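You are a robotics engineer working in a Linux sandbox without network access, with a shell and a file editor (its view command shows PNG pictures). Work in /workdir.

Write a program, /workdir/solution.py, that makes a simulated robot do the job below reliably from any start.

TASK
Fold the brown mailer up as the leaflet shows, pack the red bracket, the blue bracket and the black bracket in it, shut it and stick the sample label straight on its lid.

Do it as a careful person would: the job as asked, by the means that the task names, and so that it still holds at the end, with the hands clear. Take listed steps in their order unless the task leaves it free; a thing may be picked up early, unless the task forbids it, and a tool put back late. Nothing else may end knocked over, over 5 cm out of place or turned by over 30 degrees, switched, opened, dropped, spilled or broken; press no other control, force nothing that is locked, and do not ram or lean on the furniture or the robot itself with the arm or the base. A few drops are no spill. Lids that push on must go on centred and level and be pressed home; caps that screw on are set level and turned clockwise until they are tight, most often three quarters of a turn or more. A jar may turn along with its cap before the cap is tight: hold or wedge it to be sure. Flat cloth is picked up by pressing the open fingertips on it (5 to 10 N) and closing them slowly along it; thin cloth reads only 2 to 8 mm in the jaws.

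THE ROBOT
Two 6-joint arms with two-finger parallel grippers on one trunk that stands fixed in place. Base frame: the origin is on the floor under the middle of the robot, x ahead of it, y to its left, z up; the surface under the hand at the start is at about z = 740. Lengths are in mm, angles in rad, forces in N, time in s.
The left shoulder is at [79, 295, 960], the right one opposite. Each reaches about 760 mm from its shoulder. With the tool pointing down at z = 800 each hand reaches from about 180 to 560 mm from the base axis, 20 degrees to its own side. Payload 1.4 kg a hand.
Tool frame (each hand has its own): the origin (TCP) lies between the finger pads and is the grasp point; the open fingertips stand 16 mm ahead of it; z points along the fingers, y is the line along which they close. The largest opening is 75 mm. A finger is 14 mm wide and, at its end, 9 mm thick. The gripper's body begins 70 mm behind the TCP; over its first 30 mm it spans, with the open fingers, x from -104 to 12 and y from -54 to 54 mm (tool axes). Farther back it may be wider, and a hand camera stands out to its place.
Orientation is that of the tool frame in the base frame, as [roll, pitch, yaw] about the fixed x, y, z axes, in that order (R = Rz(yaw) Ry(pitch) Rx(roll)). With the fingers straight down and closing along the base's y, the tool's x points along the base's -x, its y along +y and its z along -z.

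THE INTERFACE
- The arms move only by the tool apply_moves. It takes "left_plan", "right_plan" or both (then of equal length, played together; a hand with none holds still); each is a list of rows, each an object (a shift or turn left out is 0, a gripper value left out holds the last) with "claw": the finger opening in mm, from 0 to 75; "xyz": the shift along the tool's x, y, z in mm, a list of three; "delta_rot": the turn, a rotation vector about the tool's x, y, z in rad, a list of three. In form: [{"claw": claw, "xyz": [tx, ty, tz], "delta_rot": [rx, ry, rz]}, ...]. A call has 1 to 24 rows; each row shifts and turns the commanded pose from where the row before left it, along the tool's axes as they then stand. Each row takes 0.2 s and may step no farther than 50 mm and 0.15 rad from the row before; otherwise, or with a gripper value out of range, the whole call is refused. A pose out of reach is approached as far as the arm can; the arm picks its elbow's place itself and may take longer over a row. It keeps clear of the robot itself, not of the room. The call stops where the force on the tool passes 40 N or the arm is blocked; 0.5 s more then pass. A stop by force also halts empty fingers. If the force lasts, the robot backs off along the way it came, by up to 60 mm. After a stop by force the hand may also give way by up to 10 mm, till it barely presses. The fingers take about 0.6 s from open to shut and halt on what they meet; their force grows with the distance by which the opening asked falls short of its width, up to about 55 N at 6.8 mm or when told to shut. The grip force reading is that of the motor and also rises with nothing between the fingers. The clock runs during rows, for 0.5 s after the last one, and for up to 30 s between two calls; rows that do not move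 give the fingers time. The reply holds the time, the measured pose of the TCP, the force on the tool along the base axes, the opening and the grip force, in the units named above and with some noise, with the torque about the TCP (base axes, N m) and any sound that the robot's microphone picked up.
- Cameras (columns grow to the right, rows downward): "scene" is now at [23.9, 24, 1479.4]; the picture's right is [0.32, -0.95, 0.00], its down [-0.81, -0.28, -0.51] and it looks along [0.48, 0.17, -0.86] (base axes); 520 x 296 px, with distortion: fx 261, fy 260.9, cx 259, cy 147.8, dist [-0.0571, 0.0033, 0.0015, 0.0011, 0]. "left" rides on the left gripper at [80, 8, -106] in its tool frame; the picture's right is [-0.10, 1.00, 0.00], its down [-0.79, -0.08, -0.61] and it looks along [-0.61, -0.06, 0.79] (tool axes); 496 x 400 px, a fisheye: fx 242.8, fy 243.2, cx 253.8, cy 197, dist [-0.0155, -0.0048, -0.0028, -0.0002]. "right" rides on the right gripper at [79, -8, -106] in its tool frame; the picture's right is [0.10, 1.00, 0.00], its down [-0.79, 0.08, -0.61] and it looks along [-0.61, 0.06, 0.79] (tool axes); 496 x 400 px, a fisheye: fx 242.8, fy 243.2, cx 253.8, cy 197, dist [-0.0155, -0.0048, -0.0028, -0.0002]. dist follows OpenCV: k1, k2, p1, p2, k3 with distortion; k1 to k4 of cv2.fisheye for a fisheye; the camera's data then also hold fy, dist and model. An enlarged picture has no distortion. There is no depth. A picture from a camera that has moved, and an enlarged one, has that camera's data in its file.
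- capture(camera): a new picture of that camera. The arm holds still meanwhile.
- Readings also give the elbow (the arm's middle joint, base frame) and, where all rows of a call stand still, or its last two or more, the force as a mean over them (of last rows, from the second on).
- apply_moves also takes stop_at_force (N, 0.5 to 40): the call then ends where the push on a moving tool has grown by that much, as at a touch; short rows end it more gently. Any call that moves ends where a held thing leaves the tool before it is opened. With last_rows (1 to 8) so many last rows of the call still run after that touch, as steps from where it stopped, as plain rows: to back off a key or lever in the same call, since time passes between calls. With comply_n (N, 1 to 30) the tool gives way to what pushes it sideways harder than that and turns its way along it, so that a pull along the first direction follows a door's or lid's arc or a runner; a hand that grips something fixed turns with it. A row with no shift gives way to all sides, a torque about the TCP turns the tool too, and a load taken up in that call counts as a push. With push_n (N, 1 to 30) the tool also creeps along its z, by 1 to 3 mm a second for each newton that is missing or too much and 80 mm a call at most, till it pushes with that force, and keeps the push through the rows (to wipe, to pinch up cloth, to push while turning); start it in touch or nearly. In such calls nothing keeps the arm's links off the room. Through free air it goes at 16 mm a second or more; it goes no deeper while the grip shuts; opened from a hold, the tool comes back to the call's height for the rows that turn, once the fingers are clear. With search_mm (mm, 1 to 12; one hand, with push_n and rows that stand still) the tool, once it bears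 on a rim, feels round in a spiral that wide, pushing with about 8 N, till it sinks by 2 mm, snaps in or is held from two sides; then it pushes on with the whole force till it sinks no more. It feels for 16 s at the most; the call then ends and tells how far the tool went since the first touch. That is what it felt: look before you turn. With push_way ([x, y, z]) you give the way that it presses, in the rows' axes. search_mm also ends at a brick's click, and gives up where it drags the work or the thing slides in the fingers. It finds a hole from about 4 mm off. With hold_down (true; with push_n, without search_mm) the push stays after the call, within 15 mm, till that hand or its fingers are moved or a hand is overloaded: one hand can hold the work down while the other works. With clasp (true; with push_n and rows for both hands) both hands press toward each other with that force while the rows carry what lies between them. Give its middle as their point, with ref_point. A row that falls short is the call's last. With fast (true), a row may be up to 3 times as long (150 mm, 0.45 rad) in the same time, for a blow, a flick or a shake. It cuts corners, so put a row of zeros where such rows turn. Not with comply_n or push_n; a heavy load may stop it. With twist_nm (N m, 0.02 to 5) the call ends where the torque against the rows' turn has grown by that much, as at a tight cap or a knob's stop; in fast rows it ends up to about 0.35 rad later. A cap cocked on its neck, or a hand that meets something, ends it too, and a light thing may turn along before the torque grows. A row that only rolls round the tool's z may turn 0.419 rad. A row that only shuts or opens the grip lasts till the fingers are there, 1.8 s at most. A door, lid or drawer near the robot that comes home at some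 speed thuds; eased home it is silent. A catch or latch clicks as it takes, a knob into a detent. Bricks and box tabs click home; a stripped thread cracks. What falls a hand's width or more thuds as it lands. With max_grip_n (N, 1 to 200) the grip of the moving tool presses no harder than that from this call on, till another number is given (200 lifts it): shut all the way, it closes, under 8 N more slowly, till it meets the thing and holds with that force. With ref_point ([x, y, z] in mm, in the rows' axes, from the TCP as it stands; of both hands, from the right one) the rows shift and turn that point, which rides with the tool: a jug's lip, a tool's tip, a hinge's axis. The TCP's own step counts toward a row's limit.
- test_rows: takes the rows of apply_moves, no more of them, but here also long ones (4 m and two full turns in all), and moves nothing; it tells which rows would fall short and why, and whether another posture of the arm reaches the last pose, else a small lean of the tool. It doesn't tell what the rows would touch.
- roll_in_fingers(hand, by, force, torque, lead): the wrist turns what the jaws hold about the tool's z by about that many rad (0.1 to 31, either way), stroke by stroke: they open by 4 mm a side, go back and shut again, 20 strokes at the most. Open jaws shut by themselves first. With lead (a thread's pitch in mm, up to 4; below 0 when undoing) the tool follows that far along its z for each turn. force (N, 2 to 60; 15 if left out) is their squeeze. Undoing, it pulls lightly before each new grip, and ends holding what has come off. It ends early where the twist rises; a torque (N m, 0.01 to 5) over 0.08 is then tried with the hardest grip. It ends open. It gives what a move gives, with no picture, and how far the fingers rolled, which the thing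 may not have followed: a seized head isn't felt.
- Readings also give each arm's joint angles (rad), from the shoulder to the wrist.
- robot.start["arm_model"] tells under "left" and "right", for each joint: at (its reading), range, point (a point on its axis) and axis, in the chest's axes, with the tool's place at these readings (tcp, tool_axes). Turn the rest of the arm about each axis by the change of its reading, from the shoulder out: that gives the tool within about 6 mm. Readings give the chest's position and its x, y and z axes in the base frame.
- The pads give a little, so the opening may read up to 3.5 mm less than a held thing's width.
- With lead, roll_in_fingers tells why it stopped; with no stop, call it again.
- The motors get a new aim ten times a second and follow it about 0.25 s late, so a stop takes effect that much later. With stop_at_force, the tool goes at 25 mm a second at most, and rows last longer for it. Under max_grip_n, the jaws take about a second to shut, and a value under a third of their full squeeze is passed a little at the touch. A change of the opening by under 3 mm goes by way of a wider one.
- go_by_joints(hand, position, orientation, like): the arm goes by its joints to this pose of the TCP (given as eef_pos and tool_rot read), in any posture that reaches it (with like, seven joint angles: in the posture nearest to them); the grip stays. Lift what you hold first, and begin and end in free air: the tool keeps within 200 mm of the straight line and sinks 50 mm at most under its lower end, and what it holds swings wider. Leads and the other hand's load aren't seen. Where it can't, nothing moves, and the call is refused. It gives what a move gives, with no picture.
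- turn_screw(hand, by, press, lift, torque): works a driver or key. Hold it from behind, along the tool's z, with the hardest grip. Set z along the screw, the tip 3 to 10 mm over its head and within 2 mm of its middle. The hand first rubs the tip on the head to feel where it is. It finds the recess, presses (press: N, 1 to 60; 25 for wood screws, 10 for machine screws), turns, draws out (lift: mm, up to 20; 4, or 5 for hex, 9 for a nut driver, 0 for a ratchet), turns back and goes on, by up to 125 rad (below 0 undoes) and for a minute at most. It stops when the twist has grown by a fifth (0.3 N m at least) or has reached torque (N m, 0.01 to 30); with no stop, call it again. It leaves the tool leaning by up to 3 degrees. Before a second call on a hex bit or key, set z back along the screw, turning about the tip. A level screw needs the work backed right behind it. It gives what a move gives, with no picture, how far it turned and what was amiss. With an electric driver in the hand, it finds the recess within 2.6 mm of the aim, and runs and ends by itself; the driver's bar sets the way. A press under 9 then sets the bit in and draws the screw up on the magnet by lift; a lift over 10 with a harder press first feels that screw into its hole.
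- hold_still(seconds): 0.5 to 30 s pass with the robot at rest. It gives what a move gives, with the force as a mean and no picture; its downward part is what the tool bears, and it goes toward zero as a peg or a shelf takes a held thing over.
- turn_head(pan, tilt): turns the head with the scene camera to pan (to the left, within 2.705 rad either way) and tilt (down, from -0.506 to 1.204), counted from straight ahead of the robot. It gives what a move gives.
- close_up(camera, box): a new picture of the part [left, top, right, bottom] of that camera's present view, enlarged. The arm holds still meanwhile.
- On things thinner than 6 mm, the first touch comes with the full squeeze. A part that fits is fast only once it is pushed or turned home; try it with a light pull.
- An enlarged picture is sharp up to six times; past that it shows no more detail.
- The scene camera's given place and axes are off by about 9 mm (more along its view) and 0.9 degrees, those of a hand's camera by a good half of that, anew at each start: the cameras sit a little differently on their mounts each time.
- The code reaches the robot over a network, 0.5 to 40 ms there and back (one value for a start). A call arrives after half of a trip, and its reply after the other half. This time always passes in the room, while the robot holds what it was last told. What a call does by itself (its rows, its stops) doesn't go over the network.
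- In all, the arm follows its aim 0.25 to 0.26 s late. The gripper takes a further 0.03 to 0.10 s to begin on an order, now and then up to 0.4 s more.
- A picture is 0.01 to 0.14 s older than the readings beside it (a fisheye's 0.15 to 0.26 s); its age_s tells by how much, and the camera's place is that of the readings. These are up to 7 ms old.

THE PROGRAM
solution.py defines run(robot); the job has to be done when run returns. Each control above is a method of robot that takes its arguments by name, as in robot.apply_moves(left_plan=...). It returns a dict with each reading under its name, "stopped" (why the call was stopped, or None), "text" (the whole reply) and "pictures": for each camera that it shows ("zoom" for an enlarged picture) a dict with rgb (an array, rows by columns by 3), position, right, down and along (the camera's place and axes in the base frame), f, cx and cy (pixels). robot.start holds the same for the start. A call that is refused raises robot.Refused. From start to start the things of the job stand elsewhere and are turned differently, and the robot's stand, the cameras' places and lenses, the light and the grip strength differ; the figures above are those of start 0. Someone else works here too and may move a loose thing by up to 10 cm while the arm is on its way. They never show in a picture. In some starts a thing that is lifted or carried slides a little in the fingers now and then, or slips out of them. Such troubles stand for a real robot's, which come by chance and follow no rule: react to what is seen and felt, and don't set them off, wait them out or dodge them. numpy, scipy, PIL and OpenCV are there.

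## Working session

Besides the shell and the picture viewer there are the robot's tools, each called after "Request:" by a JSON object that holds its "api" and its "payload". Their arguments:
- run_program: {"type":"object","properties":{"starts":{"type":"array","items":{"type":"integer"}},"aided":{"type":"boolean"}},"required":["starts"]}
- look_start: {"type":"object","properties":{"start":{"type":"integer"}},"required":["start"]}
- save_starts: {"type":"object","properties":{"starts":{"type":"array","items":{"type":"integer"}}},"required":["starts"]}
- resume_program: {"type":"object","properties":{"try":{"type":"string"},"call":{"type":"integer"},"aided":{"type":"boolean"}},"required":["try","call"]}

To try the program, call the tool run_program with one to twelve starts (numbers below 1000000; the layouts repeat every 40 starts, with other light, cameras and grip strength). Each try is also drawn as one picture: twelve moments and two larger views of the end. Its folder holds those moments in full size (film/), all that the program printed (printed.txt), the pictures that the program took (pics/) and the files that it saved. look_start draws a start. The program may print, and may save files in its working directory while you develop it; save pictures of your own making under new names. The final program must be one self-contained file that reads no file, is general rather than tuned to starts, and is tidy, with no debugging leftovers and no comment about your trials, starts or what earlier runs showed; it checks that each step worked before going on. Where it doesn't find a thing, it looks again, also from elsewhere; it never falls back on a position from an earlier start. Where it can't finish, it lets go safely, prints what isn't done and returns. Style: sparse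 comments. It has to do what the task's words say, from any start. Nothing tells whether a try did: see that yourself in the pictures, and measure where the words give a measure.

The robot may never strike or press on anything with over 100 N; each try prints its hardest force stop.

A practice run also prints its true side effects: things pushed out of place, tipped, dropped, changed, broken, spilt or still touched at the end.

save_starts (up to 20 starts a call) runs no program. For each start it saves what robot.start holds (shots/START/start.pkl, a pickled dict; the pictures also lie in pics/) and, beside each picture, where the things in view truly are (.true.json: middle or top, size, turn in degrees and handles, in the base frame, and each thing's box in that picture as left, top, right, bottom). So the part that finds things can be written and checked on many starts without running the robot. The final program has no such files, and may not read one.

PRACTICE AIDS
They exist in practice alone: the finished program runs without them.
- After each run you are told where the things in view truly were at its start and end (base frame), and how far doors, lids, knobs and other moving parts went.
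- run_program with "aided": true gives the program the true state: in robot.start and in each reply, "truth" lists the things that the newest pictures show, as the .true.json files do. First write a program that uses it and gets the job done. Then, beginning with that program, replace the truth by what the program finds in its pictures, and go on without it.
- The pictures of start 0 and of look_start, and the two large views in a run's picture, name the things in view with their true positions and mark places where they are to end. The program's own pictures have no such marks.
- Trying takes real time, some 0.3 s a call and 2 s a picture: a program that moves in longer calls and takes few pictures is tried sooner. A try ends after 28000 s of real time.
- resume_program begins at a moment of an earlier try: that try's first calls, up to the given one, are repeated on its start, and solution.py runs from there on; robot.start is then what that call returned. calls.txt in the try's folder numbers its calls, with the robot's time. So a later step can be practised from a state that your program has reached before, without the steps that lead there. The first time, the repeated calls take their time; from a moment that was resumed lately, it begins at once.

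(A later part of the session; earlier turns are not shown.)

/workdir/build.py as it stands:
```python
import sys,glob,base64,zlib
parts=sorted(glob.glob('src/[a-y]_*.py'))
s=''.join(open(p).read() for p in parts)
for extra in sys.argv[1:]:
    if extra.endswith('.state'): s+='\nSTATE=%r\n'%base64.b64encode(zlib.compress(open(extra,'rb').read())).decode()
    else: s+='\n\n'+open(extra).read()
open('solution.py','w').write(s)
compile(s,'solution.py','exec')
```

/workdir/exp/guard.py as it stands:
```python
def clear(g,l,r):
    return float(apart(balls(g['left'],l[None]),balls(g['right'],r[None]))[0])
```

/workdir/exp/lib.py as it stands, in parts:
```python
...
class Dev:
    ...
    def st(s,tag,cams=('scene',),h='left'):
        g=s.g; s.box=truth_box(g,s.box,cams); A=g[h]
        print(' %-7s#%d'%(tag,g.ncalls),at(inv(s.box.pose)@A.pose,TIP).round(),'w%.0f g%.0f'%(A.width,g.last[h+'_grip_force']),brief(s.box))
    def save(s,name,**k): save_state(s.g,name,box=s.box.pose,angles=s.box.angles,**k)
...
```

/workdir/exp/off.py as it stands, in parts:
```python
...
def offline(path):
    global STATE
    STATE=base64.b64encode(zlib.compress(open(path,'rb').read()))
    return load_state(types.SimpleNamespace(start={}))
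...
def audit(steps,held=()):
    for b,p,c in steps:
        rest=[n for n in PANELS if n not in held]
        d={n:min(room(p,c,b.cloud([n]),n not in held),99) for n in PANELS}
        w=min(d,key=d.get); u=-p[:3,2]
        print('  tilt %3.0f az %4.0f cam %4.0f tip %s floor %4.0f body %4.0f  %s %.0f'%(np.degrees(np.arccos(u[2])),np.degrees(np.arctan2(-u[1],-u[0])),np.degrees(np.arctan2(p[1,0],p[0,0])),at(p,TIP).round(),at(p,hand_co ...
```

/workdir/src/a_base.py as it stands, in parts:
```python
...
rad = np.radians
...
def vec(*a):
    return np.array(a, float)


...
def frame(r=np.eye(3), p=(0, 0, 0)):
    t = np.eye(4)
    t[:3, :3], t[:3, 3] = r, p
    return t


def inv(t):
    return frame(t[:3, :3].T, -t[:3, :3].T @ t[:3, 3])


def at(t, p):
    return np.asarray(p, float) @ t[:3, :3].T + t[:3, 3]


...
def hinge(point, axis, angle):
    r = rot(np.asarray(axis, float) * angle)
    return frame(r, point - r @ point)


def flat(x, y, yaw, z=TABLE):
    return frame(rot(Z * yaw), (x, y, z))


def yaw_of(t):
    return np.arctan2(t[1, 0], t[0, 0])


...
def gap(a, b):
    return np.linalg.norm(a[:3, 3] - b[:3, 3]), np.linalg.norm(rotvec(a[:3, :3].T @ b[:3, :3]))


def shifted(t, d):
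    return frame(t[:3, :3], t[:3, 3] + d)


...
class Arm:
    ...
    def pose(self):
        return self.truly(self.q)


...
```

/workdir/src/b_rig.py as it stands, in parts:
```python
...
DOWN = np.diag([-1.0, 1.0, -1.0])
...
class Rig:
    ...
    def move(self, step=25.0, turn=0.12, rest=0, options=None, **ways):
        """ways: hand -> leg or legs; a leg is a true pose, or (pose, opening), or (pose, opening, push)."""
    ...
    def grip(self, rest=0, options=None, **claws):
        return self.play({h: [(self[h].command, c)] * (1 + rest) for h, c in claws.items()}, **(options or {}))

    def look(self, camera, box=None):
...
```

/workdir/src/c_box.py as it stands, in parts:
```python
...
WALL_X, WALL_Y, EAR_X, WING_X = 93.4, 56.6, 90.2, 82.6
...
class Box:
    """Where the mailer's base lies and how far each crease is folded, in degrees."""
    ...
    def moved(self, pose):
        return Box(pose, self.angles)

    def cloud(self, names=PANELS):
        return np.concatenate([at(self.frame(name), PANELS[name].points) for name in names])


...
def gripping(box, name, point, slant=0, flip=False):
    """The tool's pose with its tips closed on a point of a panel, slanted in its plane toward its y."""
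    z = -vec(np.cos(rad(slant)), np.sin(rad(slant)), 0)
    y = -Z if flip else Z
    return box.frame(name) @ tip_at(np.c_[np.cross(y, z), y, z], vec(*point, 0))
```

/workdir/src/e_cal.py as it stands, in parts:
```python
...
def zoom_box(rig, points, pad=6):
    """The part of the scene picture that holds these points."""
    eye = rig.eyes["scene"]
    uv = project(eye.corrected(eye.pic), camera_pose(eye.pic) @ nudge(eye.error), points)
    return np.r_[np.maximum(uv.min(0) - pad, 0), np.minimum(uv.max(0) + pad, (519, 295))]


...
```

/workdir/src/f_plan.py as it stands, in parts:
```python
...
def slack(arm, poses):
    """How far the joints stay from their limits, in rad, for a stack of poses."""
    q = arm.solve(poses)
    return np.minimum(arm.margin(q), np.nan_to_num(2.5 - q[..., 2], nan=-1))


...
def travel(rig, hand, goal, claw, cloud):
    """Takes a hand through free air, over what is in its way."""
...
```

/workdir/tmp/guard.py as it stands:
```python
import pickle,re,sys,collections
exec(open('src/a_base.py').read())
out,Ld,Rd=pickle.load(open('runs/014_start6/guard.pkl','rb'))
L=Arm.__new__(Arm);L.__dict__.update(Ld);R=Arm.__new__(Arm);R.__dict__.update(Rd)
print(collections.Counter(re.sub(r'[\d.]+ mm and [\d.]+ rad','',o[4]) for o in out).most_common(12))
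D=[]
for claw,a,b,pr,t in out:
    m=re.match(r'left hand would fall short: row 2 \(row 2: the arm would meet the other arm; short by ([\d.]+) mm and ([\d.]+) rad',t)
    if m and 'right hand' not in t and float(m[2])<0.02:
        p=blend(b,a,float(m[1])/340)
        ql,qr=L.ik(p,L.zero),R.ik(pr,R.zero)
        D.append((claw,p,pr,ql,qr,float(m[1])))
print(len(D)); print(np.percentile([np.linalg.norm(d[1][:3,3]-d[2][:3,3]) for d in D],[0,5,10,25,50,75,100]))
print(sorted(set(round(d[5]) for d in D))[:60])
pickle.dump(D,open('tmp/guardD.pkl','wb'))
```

```bash
cd /workdir; for f in e20 e21 e22 e26; do echo "## $f"; cat exp/$f.py; done; ls runs | tail -5; ls runs/054_start6 runs/054_start6/pics; ls start0/pics
```

```text
## e20
def run(robot):
    g,e=load_state(robot); box=Box(e['box']); A=g['left']
    name='front'; L=57.7
    def st(tag,look=False):
        nonlocal box
        T=inv(H)@A.pose
        print('  %-7s'%tag,'A',at(T,(1,sgn*(A.width/2+9),16))[::2],'B',at(T,(1,-sgn*A.width/2,16))[::2],A.width,g.last['left_grip_force'],(H[:3,:3].T@A.force)[::2],end=' ')
        if look:
            box=truth_box(g,box,['left']); print(brief(box), 'hinge %.1f'%at(inv(H),box.crease(name)[:3,3])[0],end='')
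        print()
    def go(way,**o): return g.play({'left':[(A.order(p),c) for p,c in way]},**o)
    for stage in range(2):
        H=box.crease(name)@frame(p=(0,-30,0)); out=np.degrees(yaw_of(H))
        R0=attitude(out-90); sgn=-np.sign((H[:3,:3].T@R0[:,1])[0])
        def P(psi,press,w,D): return tip_at(rot(H[:3,1]*-rad(psi))@R0,at(H,(-D,0,MID-press)),vec(1,sgn*(w/2+9),16))
        phi0=box.angles[name]; press=52; D=22
        edge=lambda p,D: vec(D+L*np.cos(p)+1.5*np.sin(p),L*np.sin(p)-1.5*np.cos(p)-1.5)
        top=max(p for p in range(0,56,2) if A.reaches(P(p,0,70,D)) and A.reaches(P(p,press,70,D)))
        print('stage',stage,'phi0',phi0,'top',top)
        lean=-2 if phi0<5 else 0
        e0=edge(rad(phi0),D); w0=e0[0]-9; s=max(e0[1],0); wo=min(75,w0+8)
        g.move(left=[(P(lean,-60,wo,D),wo),P(lean,-10,wo,D)]); g.move(step=5,left=P(lean,press,wo,D),rest=1); st('down')
        claw=w0-5; g.grip(left=claw,rest=1); st('shut',True)
        last=lean
        for psi1 in range(6,top+1,4):
            if g.last['left_grip_force']<10 : claw=min(claw,A.width-4); g.grip(left=claw); st('step')
            way=[(P(psi,press+psi/3,A.width+4,D),claw) for psi in np.linspace(last,psi1,3)[1:]]; last=psi1
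            go(way+way[-1:]); st('roll %d'%psi1,True)
            if box.angles[name]<psi1-3: break
        g.call('hold_still',seconds=6); st('held',True)
        psi=psi1
        go([(P(psi,p,A.width+4,D),claw) for p in (40,20)])
        g.grip(left=75,rest=1); g.move(left=[P(psi,-15,75,D),P(psi/2,-50,75,D)]); st('free',True)
        save_state(g,'a%d'%stage,box=box.pose,angles=box.angles)
## e21
def run(robot):
    g,e=load_state(robot); box=Box(e['box'],e.get('angles')); A=g['left']
    name='front'; L=57.7
    def st(tag,look=False):
        nonlocal box
        T=inv(H)@A.pose
        print('  %-7s'%tag,'A',at(T,(1,sgn*(A.width/2+9),16))[::2],'B',at(T,(1,-sgn*A.width/2,16))[::2],A.width,g.last['left_grip_force'],(H[:3,:3].T@A.force)[::2],end=' ')
        if look:
            box=truth_box(g,box,['left']); print(brief(box), 'hinge %.1f'%at(inv(H),box.crease(name)[:3,3])[0],end='')
        print()
    def go(way,**o): return g.play({'left':[(A.order(p),c) for p,c in way]},**o)
    for stage in range(4):
        H=box.crease(name)@frame(p=(0,-30,0)); out=np.degrees(yaw_of(H))
        R0=attitude(out-90); sgn=-np.sign((H[:3,:3].T@R0[:,1])[0])
        def P(psi,press,w,D): return tip_at(rot(H[:3,1]*-rad(psi))@R0,at(H,(-D,0,MID-press)),vec(1,sgn*(w/2+9),16))
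        phi0=box.angles[name]; press=40; D=22
        edge=lambda p,D: vec(D+L*np.cos(p)+1.5*np.sin(p),L*np.sin(p)-1.5*np.cos(p)-1.5)
        top=max(p for p in range(0,56,2) if A.reaches(P(p,0,70,D)) and A.reaches(P(p,press,70,D)))
        print('stage',stage,'phi0',phi0,'top',top)
        lean=-1 if phi0<5 else 3
        e0=edge(rad(phi0),D); w0=e0[0]-9; s=max(e0[1],0); wo=min(75,w0+8)
        g.move(left=[(P(lean,-60,wo,D),wo),P(lean,-10,wo,D)]); g.move(step=5,left=P(lean,press,wo,D),rest=1); st('down')
        if phi0>22:
            for w in (w0-6,w0-14,w0-24):
                go([(P(lean,press*.8,w+2,D),w)]*2); st('clamp',True)
                if g.last['left_grip_force']>8: break
            else:
                for w in (28,18,10): go([(P(0,press*.5,w,D-3),w)]*2)
                go([(P(0,0,3,12),0)]*3); st('clamped',True)
                save_state(g,'clamped',box=box.pose,angles=box.angles); return
            w0=A.width+4
        claw=w0-5; g.grip(left=claw,rest=1); st('shut',True)
        last=lean
        for psi1 in range(6,top+1,4):
            if g.last['left_grip_force']<8 : claw=min(claw,A.width-4); g.grip(left=claw); st('step')
            way=[(P(psi,press+psi/3,A.width+4,D),claw) for psi in np.linspace(last,psi1,3)[1:]]; last=psi1
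            go(way+way[-1:]); st('roll %d'%psi1,True)
            if box.angles[name]<psi1-3: break
        g.call('hold_still',seconds=6); st('held',True)
        psi=psi1
        go([(P(psi,p,A.width+4,D),claw) for p in (20,)])
        g.grip(left=75,rest=1); g.move(left=[P(psi,-15,75,D),P(psi/2,-50,75,D)]); st('free',True)
        save_state(g,'a%d'%stage,box=box.pose,angles=box.angles)
## e22
def run(robot):
    g,e=load_state(robot); box=Box(e['box'],e.get('angles')); A=g['left']
    name='front'; L=57.7
    def st(tag,cams=('left',)):
        nonlocal box
        box=truth_box(g,box,cams); print('  %-7s'%tag,A.width,g.last['left_grip_force'],A.force,gap(A.pose,A.aim)[0].round(1),brief(box))
    st('start')
    H=box.crease(name)@frame(p=(0,-25,0)); out=np.degrees(yaw_of(H))
    R0=attitude(out-90); sgn=-np.sign((H[:3,:3].T@R0[:,1])[0])
    RR=lambda t: rot(H[:3,1]*rad(t))@R0
    def P(t,x,z,w): return tip_at(RR(t),at(H,(x,0,z-MID)),vec(1,-sgn*w/2,16))
    t=35; w=26; phi=rad(box.angles[name]); ex,ez=L*np.cos(phi),L*np.sin(phi)
    z=9*np.sin(rad(t))+1; x=ex-(ez-z)*np.tan(rad(t))
    g.move(left=[(P(10,x+25,70,w),w),P(t,x+25,50,w),P(t,x+18,z+8,w)]); g.move(step=4,left=[P(t,x+12,z,w),P(t,x,z,w)],rest=1); st('under')
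    def G(phi,depth,press=0):
        return shifted(tip_at(RR(90-phi),at(H,(L-depth)*vec(np.cos(rad(phi)),0,np.sin(rad(phi))))),-press*Z)
    g.move(step=4,left=(G(90-t,16),0),rest=2); st('shut')
    g.move(step=4,turn=0.08,left=[G(p,16,2) for p in (65,75,90)],rest=1); st('90')
    g.grip(left=12,rest=1); g.move(step=5,left=G(90,30)); g.grip(left=0,rest=1); st('regrip')
    hold=inv(box.pose)@A.pose
    target=flat(420,120,rad(-24))
    g.move(step=12,turn=0.08,left=target@hold,rest=1); st('carried',('left','scene'))
    save_state(g,'carried',box=box.pose,angles=box.angles,hold=hold)
    print(hold)
## e26
def run(robot):
    d=Dev(robot); g=d.g; A=g['left']; L=57.7; d.st('start')
    H=d.box.crease('front')@frame(p=(0,-50,0)); out=np.degrees(yaw_of(H))
    R=rot(H[:3,1]*rad(15))@attitude(out-90,out+90,28); push=-H[:3,0]
    P=lambda x,z: foot(R,0,at(H,(x,0,z-MID)),push)
    g.move(left=[shifted(A.aim,Z*60),(P(L+10,80),0)])
    Pn=best_pin(g,'right',d.box,[d.box.bent({'front':a}) for a in (20,90,150)],[P(L,0),P(0,40),P(-35,20)],[(20,25),(35,25),(50,25),(65,25)])
    press(g,'right',Pn,d.box); d.st('pinned')
    g.move(left=[P(L+10,10)],rest=1); g.settle('left'); g.move(step=4,left=[P(L+6,3),P(L-4,3)],rest=1)
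    for x,z,f,fz in((48,12,3,-2),(38,25,4,-2),(25,34,5,-2),(10,42,6,-1),(-5,42,7,0),(-18,38,7,2),(-28,30,6,6),(-35,20,4,10)):
        print(round(clear(g,P(x,z),g['right'].pose)),end='')
        g.move(step=3,left=(P(x,z),0,f*push-Z*fz),rest=3); F=A.force@H[:3,:3]; d.st('%d,%d'%(x,z),['left']); print('      ',F,felt(A)@H[:3,:3])
    for k in range(3): g.call('hold_still',seconds=3); print(A.force@H[:3,:3],felt(A)@H[:3,:3])
    d.st('held',['left'])
    g.move(left=[P(-35,40),P(0,80),P(0,120)]); d.st('free',['left','scene']); d.save('front')
050_start6
051_start6
052_start6
053_start6
054_start6
runs/054_start6:
calls.txt
film
film.png
front.state
pics
printed.txt
solution.py

runs/054_start6/pics:
219_left.json
219_left.png
220_scene.json
220_scene.png
224_scene.json
224_scene.png
228_left.json
228_left.png
230_left.json
230_left.png
232_left.json
232_left.png
235_left.json
235_left.png
237_left.json
237_left.png
239_left.json
239_left.png
241_left.json
241_left.png
243_left.json
243_left.png
248_left.json
248_left.png
250_left.json
250_left.png
251_scene.json
251_scene.png
000_left.json
000_left.png
000_right.json
000_right.png
000_scene.json
000_scene.png
```

View /workdir/runs/054_start6/film.png

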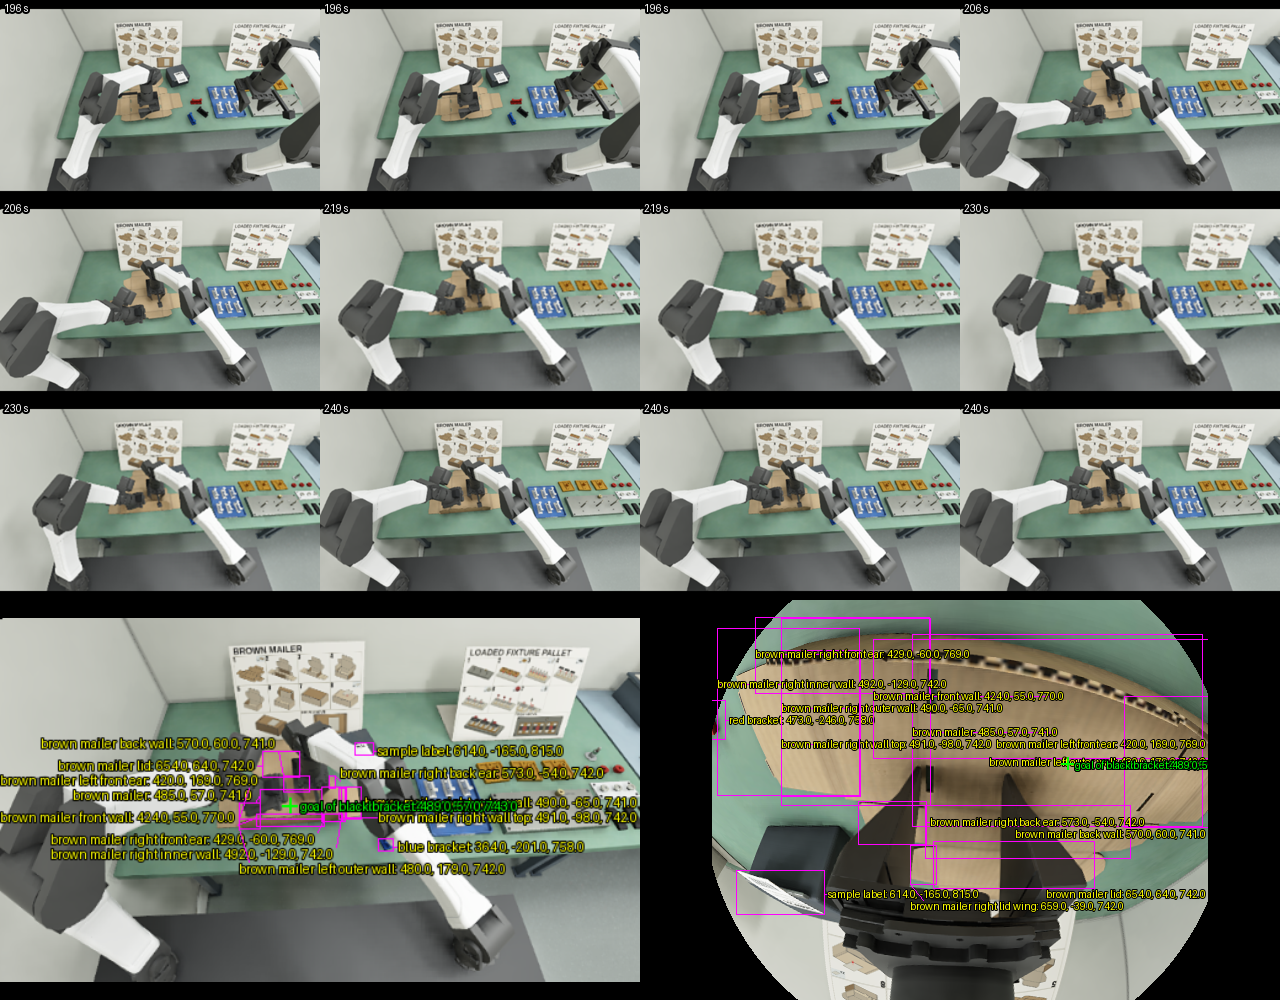

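View /workdir/tmp/lay0.png

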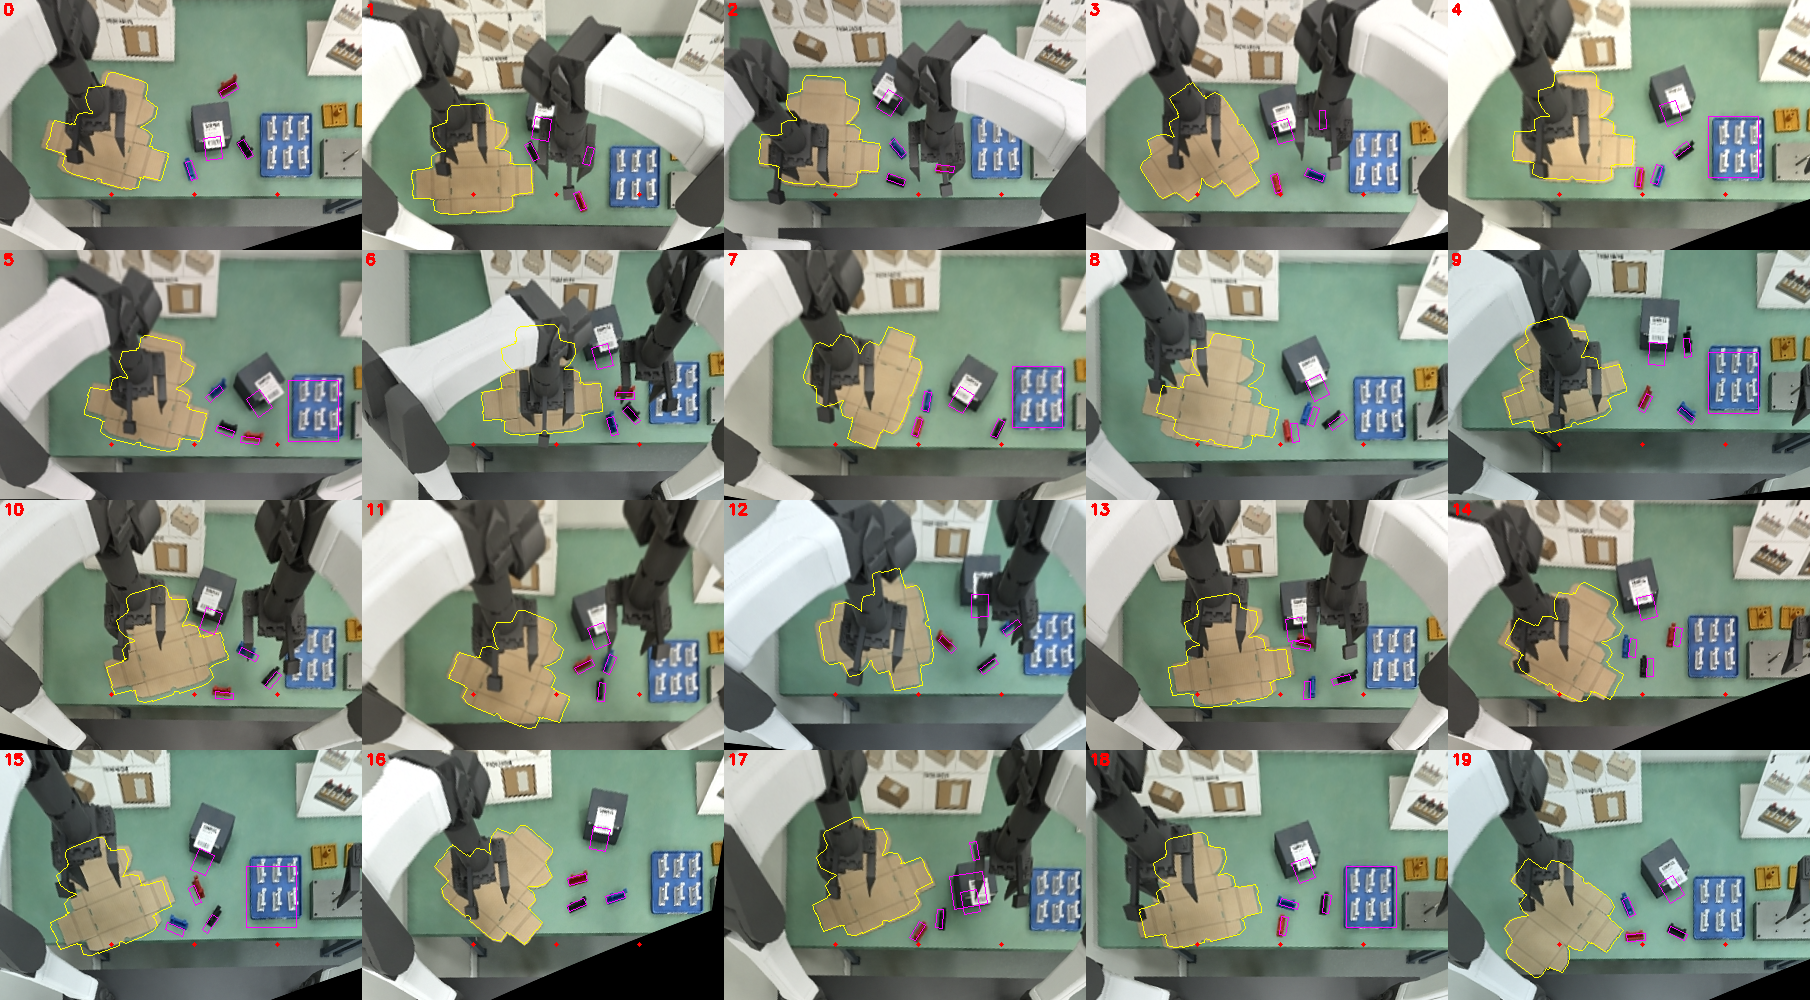

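View /workdir/tmp/lay1.png

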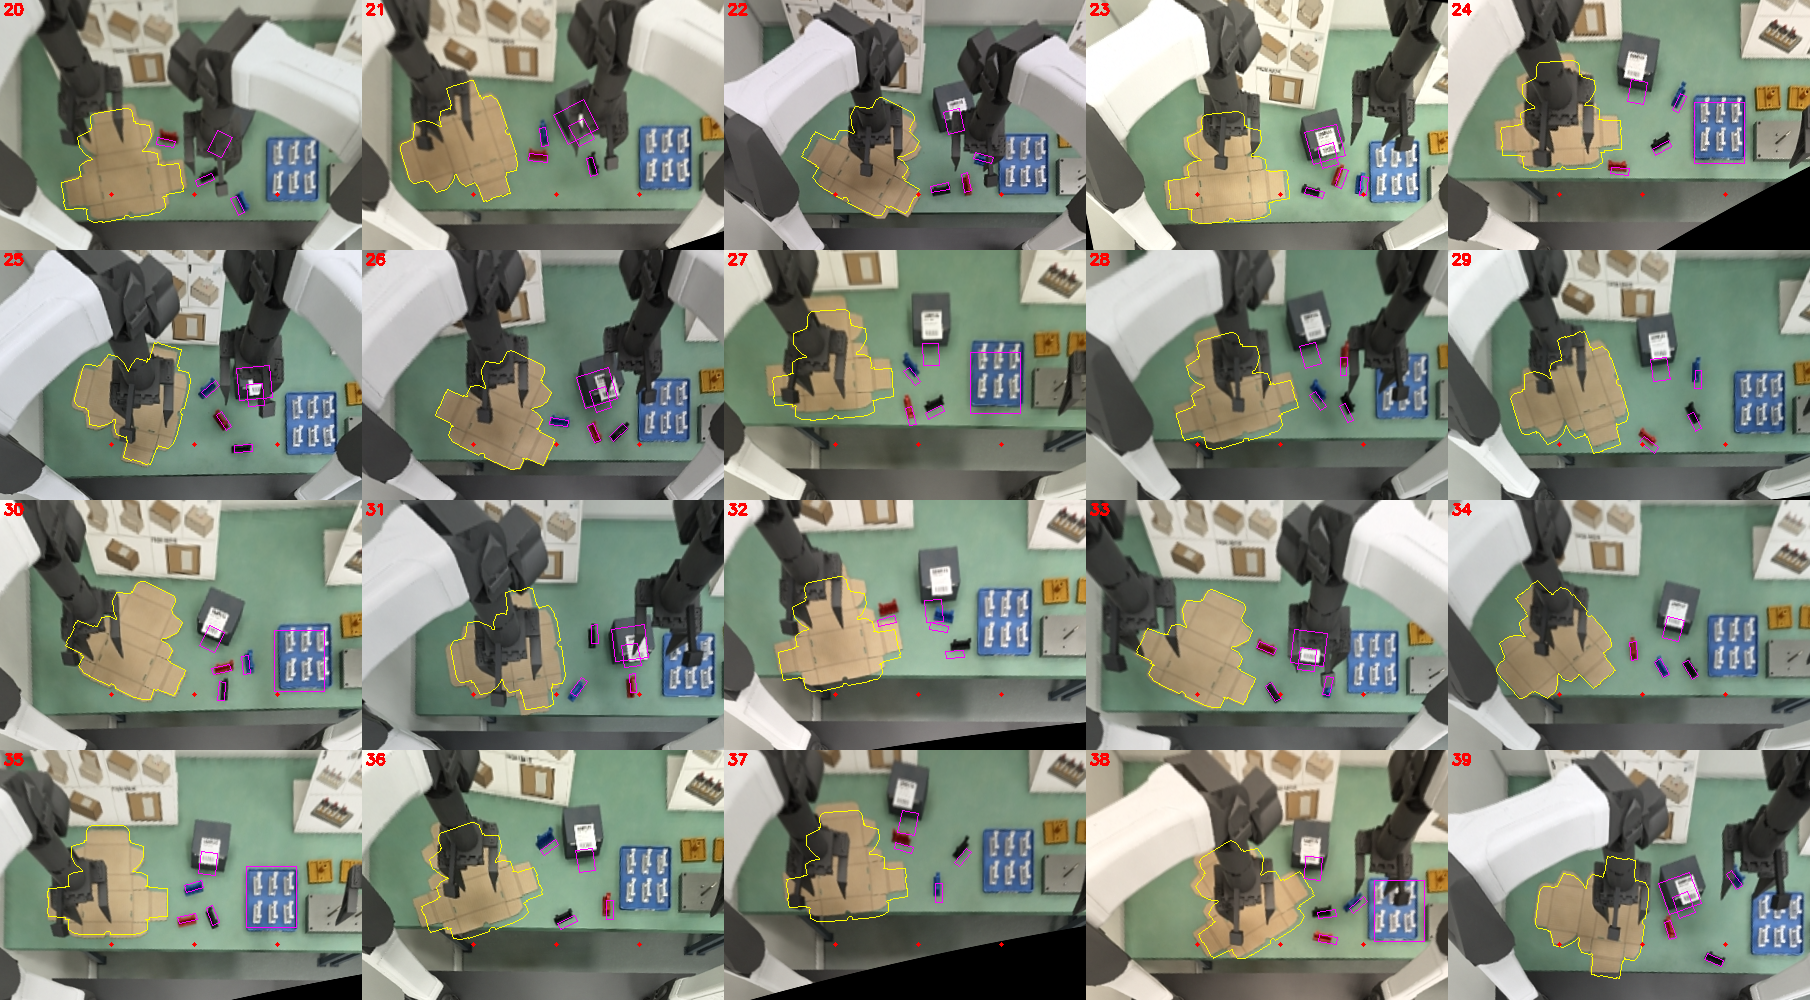

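```bash
cd /workdir; cat > tmp/b4.py <<'E'
exec(open('/workdir/exp/off.py').read()); exec(open('/workdir/exp/lib.py').read())
g,e=offline('runs/054_start6/front.state')
def pitched(p,lift=0): return frame(p=(0,0,lift))@hinge(vec(0,-WALL_Y,0),X,rad(p))
for slant,pt in ((20,(22,22)),(35,(22,22)),(45,(26,18)),(35,(30,20))):
  path=[(0,18,20),(0,25,0),(30,25,0),(60,22,0),(90,15,0),(115,8,0),(130,5,0),(140,4,0)]
  steps=[]
  for th,p,l in path:
    b=Box(pitched(p,l),{'front':80,'back':th}); steps.append((b,gripping(b,'right back ear',pt,slant),3))
  print(slant,pt); 
  if slant in(35,45): audit(steps,('right back ear',))
  P=np.array([s[1] for s in steps])
  for yaw in range(-150,-74,15):
    print('yaw',yaw,end=': ')
    for x in (380,430,480):
        print('x%d '%x+''.join('#' if slack(g['right'],flat(x,y,rad(yaw))@P).min()>0.05 else '.' for y in range(50,401,25)),end='  ')
    print()
E
python3 tmp/b4.py; python3 - <<'E'
import pickle
L=pickle.load(open('/workdir/tmp/lay.pkl','rb')); print(type(L)); print(L[6] if 6 in range(len(L)) else '')
E
```

```text
20 (22, 22)
yaw -150: x380 ............#..  x430 ...........##..  x480 .........####..  
yaw -135: x380 ..........#####  x430 ........#######  x480 ....###########  
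yaw -120: x380 .......########  x430 ......#########  x480 .....##########  
yaw -105: x380 ........#######  x430 .......######..  x480 ....######.....  
yaw -90: x380 .......###.....  x430 ...............  x480 ...............  
yaw -75: x380 ...............  x430 ...............  x480 ...............  
35 (22, 22)
  tilt  80 az -146 cam  -54 tip [112.  94.  70.] floor   32 body   32  right wing 1
  tilt  76 az -148 cam  -52 tip [112.  87.  68.] floor   36 body   36  right wing 1
  tilt  62 az -158 cam  -39 tip [112.  71.  86.] floor   57 body   57  right wing 1
  tilt  55 az -174 cam  -11 tip [112.  54.  89.] floor   68 body   68  right wing 1
  tilt  56 az  170 cam   20 tip [112.  41.  75.] floor   51 body   51  right wing 1
  tilt  61 az  159 cam   38 tip [112.  31.  55.] floor   26 body   26  right wing 1
  tilt  66 az  154 cam   45 tip [112.  24.  43.] floor   12 body   12  right wing 1
  tilt  70 az  150 cam   49 tip [112.  19.  36.] floor    4 body    4  right wing 1
yaw -150: x380 ...............  x430 .......###.....  x480 ..########.....  
yaw -135: x380 .....#########.  x430 ...###########.  x480 .############..  
yaw -120: x380 .....##########  x430 ....###########  x480 ..###########..  
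yaw -105: x380 .....########..  x430 ...............  x480 ...............  
yaw -90: x380 ...............  x430 ...............  x480 ...............  
yaw -75: x380 ...............  x430 ...............  x480 ...............  
45 (26, 18)
  tilt  77 az -136 cam  -44 tip [116.  90.  69.] floor   34 body   34  right wing -9
  tilt  73 az -138 cam  -42 tip [116.  83.  67.] floor   40 body   40  right wing -9
  tilt  55 az -150 cam  -30 tip [116.  69.  83.] floor   73 body   75  right wing -9
  tilt  46 az -172 cam   -8 tip [116.  54.  85.] floor   78 body   90  right wing -9
  tilt  47 az  165 cam   15 tip [116.  42.  71.] floor   63 body   72  right wing -9
  tilt  54 az  151 cam   29 tip [116.  33.  52.] floor   42 body   44  right wing -9
  tilt  60 az  145 cam   35 tip [116.  27.  41.] floor   27 body   27  right wing -9
  tilt  65 az  141 cam   39 tip [116.  23.  34.] floor   16 body   16  right wing -9
yaw -150: x380 .......#.......  x430 ...#####.......  x480 ########.......  
yaw -135: x380 ..##########...  x430 .###########...  x480 ############...  
yaw -120: x380 ...############  x430 ..############.  x480 ....######.....  
yaw -105: x380 ...............  x430 ...............  x480 ...............  
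yaw -90: x380 ...............  x430 ...............  x480 ...............  
yaw -75: x380 ...............  x430 ...............  x480 ...............  
35 (30, 20)
  tilt  80 az -146 cam  -54 tip [120.  92.  70.] floor   31 body   31  right wing 1
  tilt  76 az -148 cam  -52 tip [120.  85.  68.] floor   35 body   35  right wing 1
  tilt  62 az -158 cam  -39 tip [120.  70.  85.] floor   55 body   55  right wing 1
  tilt  55 az -174 cam  -11 tip [120.  54.  87.] floor   66 body   66  right wing 1
  tilt  56 az  170 cam   20 tip [120.  41.  73.] floor   49 body   49  right wing 1
  tilt  61 az  159 cam   38 tip [120.  32.  54.] floor   24 body   24  right wing 1
  tilt  66 az  154 cam   45 tip [120.  25.  42.] floor   10 body   10  right wing 1
  tilt  70 az  150 cam   49 tip [120.  21.  35.] floor    2 body    2  right wing 1
yaw -150: x380 ...............  x430 ........###....  x480 ...#######.....  
yaw -135: x380 .....#########.  x430 ...###########.  x480 ..###########..  
yaw -120: x380 .....##########  x430 ....###########  x480 ..###########..  
yaw -105: x380 ......#######..  x430 .......##......  x480 ...............  
yaw -90: x380 ...............  x430 ...............  x480 ...............  
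yaw -75: x380 ...............  x430 ...............  x480 ...............  
<class 'dict'>
{'brown mailer': {'name': 'brown mailer', 'centre': [451.0, 53.0, 741.0], 'size': [186.0, 113.0, 3.0], 'yaw': -86.0, 'tilt': 0, 'foot_top_z': [740.0, 743.0], 'box': [210, 154, 328, 220]}, 'red bracket': {'name': 'red bracket', 'centre': [473.0, -246.0, 758.0], 'size': [24.0, 66.0, 36.0], 'yaw': -1.0, 'tilt': 0, 'foot_top_z': [740.0, 776.0], 'box': [102, 203, 137, 226]}, 'brown mailer inside': {'name': 'brown mailer inside', 'top': [455.0, 53.0, 743.0], 'size': [142.0, 86.0], 'yaw': -86.0}, 'blue bracket': {'name': 'blue bracket', 'centre': [364.0, -201.0, 758.0], 'size': [24.0, 66.0, 36.0], 'yaw': 106.0, 'tilt': 0, 'foot_top_z': [740.0, 776.0], 'box': [97, 140, 136, 187]}, 'black bracket': {'name': 'black bracket', 'centre': [401.0, -269.0, 758.0], 'size': [24.0, 66.0, 36.0], 'yaw': -48.0, 'tilt': 0, 'foot_top_z': [740.0, 776.0], 'box': [77, 166, 114, 204]}, 'sample label': {'name': 'sample label', 'centre': [614.0, -165.0, 815.0], 'size': [60.0, 80.0, 0.0], 'yaw': -74.0, 'tilt': 0, 'foot_top_z': [815.0, 816.0]}, 'brown mailer front wall': {'name': 'brown mailer front wall', 'centre': [367.0, 46.0, 741.0], 'moves': 'turns', 'axis': [-0.08, 1.0, 0.0], 'pivot': [395.0, 48.0, 741.0], 'now': 0.0, 'shut_open': [90.0, 0.0], 'box': [203, 120, 329, 170]}, 'brown mailer right front ear': {'name': 'brown mailer right front ear', 'centre': [376.0, -68.0, 741.0], 'handles': [[382.0, -87.0, 741.0]], 'moves': 'turns', 'axis': [-1.0, -0.08, 0.0], 'pivot': [372.0, -44.0, 741.0], 'now': -0.0, 'shut_open': [90.0, 0.0], 'box': [174, 138, 212, 173]}, 'brown mailer right inner wall': {'name': 'brown mailer right inner wall', 'centre': [466.0, -134.0, 741.0], 'handles': [[467.0, -154.0, 741.0]], 'moves':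 'turns', 'axis': [-1.0, -0.08, 0.0], 'pivot': [463.0, -105.0, 741.0], 'now': 0.0, 'shut_open': [90.0, 0.0], 'box': [147, 177, 192, 223]}, 'brown mailer left front ear': {'name': 'brown mailer left front ear', 'centre': [359.0, 161.0, 741.0], 'handles': [[361.0, 181.0, 741.0]], 'moves': 'turns', 'axis': [1.0, 0.08, 0.0], 'pivot': [359.0, 136.0, 741.0], 'now': -0.0, 'shut_open': [90.0, 0.0], 'box': [324, 120, 359, 155]}, 'brown mailer right wall top': {'name': 'brown mailer right wall top', 'centre': [463.0, -102.0, 741.0], 'moves': 'turns', 'axis': [-1.0, -0.08, 0.0], 'pivot': [463.0, -98.0, 741.0], 'now': 0.0, 'shut_open': [90.0, 0.0], 'box': [187, 201, 196, 222]}, 'brown mailer right outer wall': {'name': 'brown mailer right outer wall', 'centre': [461.0, -70.0, 741.0], 'moves': 'turns', 'axis': [-1.0, -0.08, 0.0], 'pivot': [458.0, -40.0, 741.0], 'now': -0.0, 'shut_open': [90.0, 0.0], 'box': [184, 169, 226, 224]}, 'brown mailer left outer wall': {'name': 'brown mailer left outer wall', 'centre': [442.0, 175.0, 741.0], 'moves': 'turns', 'axis': [1.0, 0.08, 0.0], 'pivot': [444.0, 146.0, 741.0], 'now': -0.0, 'shut_open': [90.0, 0.0], 'box': [326, 148, 362, 201]}}
```

```bash
cd /workdir; cat >> exp/lib.py <<'E'
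def pitched(p,lift=0): return frame(p=(0,0,lift))@hinge(vec(0,-WALL_Y,0),X,rad(p))
def back_off(p,d): return p@frame(p=(0,0,-d))
def unpin(g,h):
    A=g[h]; g.move(**{h:[(A.aim,A.claw,0*Z),shifted(A.aim,Z*30)]})
def home(g,h,cloud):
    travel(g,h,frame(DOWN,(270,g[h].side*370,1010)),g[h].claw,cloud)
def zoom(g,box,top=200):
    g.look('scene',zoom_box(g,at(box.pose,np.array([[x,y,z] for x in(-215,215) for y in(-120,130) for z in (0,top)]))))
E
cat > exp/e27.py <<'E'
def run(robot):
    d=Dev(robot); g=d.g; L,R=g['left'],g['right']
    unpin(g,'right'); home(g,'right',d.box.cloud()); d.st('start')
    for flip in (0,1):
        G=gripping(d.box,'front',(30,-25),0,flip); print(flip,slack(L,G[None]),np.degrees(yaw_of(G)))
    B=flat(440,200,rad(-125)); H=B@pitched(15,25)
    flip=max((0,1),key=lambda f:min(slack(L,gripping(b,'front',(30,-25),0,f)[None])[0] for b in (d.box,d.box.moved(H))))
    G=gripping(d.box,'front',(30,-25),0,flip); hold=inv(d.box.pose)@G; print(flip,slack(L,(H@hold)[None]))
    travel(g,'left',back_off(G,50),30,d.box.cloud()); g.move(step=8,left=G,rest=1); g.grip(left=0,rest=1); d.st('grip')
    g.move(step=10,turn=0.06,left=[d.box.pose@pitched(10,15)@hold,H@hold],rest=1); d.st('lifted',('left','scene')); zoom(g,d.box)
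    b=Box(H,d.box.angles); print([ (t['name'],t['centre']) for t in g.truth if 'back' in t['name']], at(b.frame('right back ear'),(26,0,0)))
    E=gripping(b,'right back ear',(22,22),35)
    travel(g,'right',back_off(E,60),60,b.cloud()); g.look('right'); g.move(step=8,right=E,rest=1); g.look('right'); g.grip(right=0,rest=1); d.st('ear',('right','scene'),'right')
    g.grip(left=30,rest=1); g.move(left=back_off(L.aim,60)); home(g,'left',b.cloud()); d.st('free',('right','scene'),'right'); zoom(g,d.box)
    d.save('earheld',B=B)
    for th,p in ((0,25),(30,25),(60,22),(90,15),(115,10),(130,9),(140,8)):
        b=Box(B@pitched(p),{'back':th}); g.move(step=8,turn=0.06,right=gripping(b,'right back ear',(22,22),35),rest=1); d.st('%d'%th,('scene',),'right'); print(R.force,gap(R.pose,R.aim))
    zoom(g,d.box)
E
python3 build.py exp/dev.py runs/054_start6/front.state exp/guard.py exp/lib.py exp/e27.py
```

```text
(no output)
```

Request:
{"api": "resume_program", "payload": {"try": "054_start6", "call": 216, "aided": true}}

```text
start 6: the program crashed; ended at 257 s after 8 calls; force stops 0; side effects: sample box front is still touched; picture: runs/055_start6/film.png
truly, at the start (base frame, mm): brown mailer middle [451.0, 53.0, 741.0], turned -86.0 degrees; red bracket middle [473.0, -246.0, 758.0], turned -1.0 degrees; brown mailer inside top [455.0, 53.0, 743.0], turned -86.0 degrees; blue bracket middle [364.0, -201.0, 758.0], turned 106.0 degrees; black bracket middle [401.0, -269.0, 758.0], turned -48.0 degrees; sample label middle [614.0, -165.0, 815.0], turned -74.0 degrees; brown mailer front wall middle [367.0, 46.0, 741.0], turned to 0.0 degrees (shut 90.0, open 0.0); brown mailer right front ear middle [376.0, -68.0, 741.0], turned to -0.0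 degrees (shut 90.0, open 0.0); brown mailer right inner wall middle [466.0, -134.0, 741.0], turned to 0.0 degrees (shut 90.0, open 0.0); brown mailer left front ear middle [359.0, 161.0, 741.0], turned to -0.0 degrees (shut 90.0, open 0.0); pallet bracket middle [420.0, -373.0, 762.0], turned -93.0 degrees; brown mailer right wall top middle [463.0, -102.0, 741.0], turned to 0.0 degrees (shut 90.0, open 0.0); brown mailer right outer wall middle [461.0, -70.0, 741.0], turned to -0.0 degrees (shut 90.0, open 0.0); pallet bracket middle [420.0, -427.0, 762.0], turned -90.0 degrees; brown mailer left outer wall middle [442.0, 175.0, 741.0], turned to -0.0 degrees (shut 90.0, open 0.0); pallet bracket middle [520.0, -373.0, 762.0], turned -88.0 degrees
truly, at the end (base frame, mm): brown mailer middle [483.0, 57.0, 741.0], turned -88.0 degrees; red bracket middle [473.0, -246.0, 758.0], turned -1.0 degrees; brown mailer inside top [487.0, 57.0, 743.0], turned -88.0 degrees; blue bracket middle [364.0, -201.0, 758.0], turned 106.0 degrees; black bracket middle [401.0, -269.0, 758.0], turned -48.0 degrees; sample label middle [614.0, -165.0, 815.0], turned -74.0 degrees; brown mailer front wall middle [422.0, 54.0, 770.0], turned to 81.2 degrees (shut 90.0, open 0.0); brown mailer left front ear middle [417.0, 169.0, 769.0], turned to -0.9 degrees (shut 90.0, open 0.0); brown mailer left outer wall middle [478.0, 179.0, 742.0], turned to 0.1 degrees (shut 90.0, open 0.0); brown mailer right front ear middle [427.0, -60.0, 769.0], turned to -0.9 degrees (shut 90.0, open 0.0); brown mailer left wall top middle [477.0, 212.0, 742.0], turned to -0.0 degrees (shut 90.0, open 0.0); brown mailer back wall middle [569.0, 60.0, 741.0], turned to -0.0 degrees (shut 90.0, open 0.0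); brown mailer right outer wall middle [488.0, -66.0, 742.0], turned to 0.0 degrees (shut 90.0, open 0.0); brown mailer left back ear middle [563.0, 175.0, 742.0], turned to 0.6 degrees (shut 90.0, open 0.0); brown mailer left inner wall middle [476.0, 243.0, 742.0], turned to -0.0 degrees (shut 90.0, open 0.0); brown mailer right wall top middle [489.0, -98.0, 742.0], turned to 0.1 degrees (shut 90.0, open 0.0)
truly, parts that move: brown mailer front wall turns from 90 (shut) to 0 (open) degrees: 0 at the start, 0 to 137.9 on the way, 81.2 at the end; brown mailer right front ear turns from 90 (shut) to 0 (open) degrees: -0 at the start, -6.5 to -0 on the way, -0.9 at the end; brown mailer right inner wall turns from 90 (shut) to 0 (open) degrees: 0 at the start, -0.1 to 0 on the way, -0.1 at the end; brown mailer left front ear turns from 90 (shut) to 0 (open) degrees: -0 at the start, -6.5 to -0 on the way, -0.9 at the end; brown mailer right wall top turns from 90 (shut) to 0 (open) degrees: 0 at the start, -0.1 to 0.1 on the way, 0.1 at the end; brown mailer right outer wall turns from 90 (shut) to 0 (open) degrees: -0 at the start, -0 to 0.2 on the way, 0 at the end; brown mailer left outer wall turns from 90 (shut) to 0 (open) degrees: -0 at the start, -0 to 0.4 on the way, 0.1 at the end; brown mailer left wall top turns from 90 (shut) to 0 (open) degrees: -0 at the start, -0 to -0 on the way, -0 at the end
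 start  #219 [-42. -77. 133.] w0 g42 (487 58 -88 t0) front=82
0 [0.8] 92.40000000000002
1 [0.02] -87.59999999999998
1 [0.25]
 grip   #224 [-26. -60.  32.] w2 g53 (485 58 -88 t0) front=81
Traceback (most recent call last):
  File "solution.py", line 1013, in run
    g.move(step=10,turn=0.06,left=[d.box.pose@pitched(10,15)@hold,H@hold],rest=1); d.st('lifted',('left','scene')); zoom(g,d.box)
    ~~~~~~^^^^^^^^^^^^^^^^^^^^^^^^^^^^^^^^^^^^^^^^^^^^^^^^^^^^^^^^^^^^^^^^^^^^^^^
  File "solution.py", line 332, in move
    paths[hand] += [(self[hand].order(blend(a, b, s), fa + s * (fb - fa)), ca + s * (cb - ca))
                     ~~~~~~~~~~~~~~~~^^^^^^^^^^^^^^^^^^^^^^^^^^^^^^^^^^^^
  File "solution.py", line 203, in order
    raise Failed("a pose is out of the %s arm's reach" % self.hand)
<run_path>.Failed: a pose is out of the left arm's reach
```

```bash
cd /workdir; sed -i 's/left=\[d.box.pose@pitched(10,15)@hold,H@hold\]/left=[blend(d.box.pose,B,0.3)@pitched(3,8)@hold,H@hold]/' exp/e27.py; python3 build.py exp/dev.py runs/054_start6/front.state exp/guard.py exp/lib.py exp/e27.py
```

```text
(no output)
```

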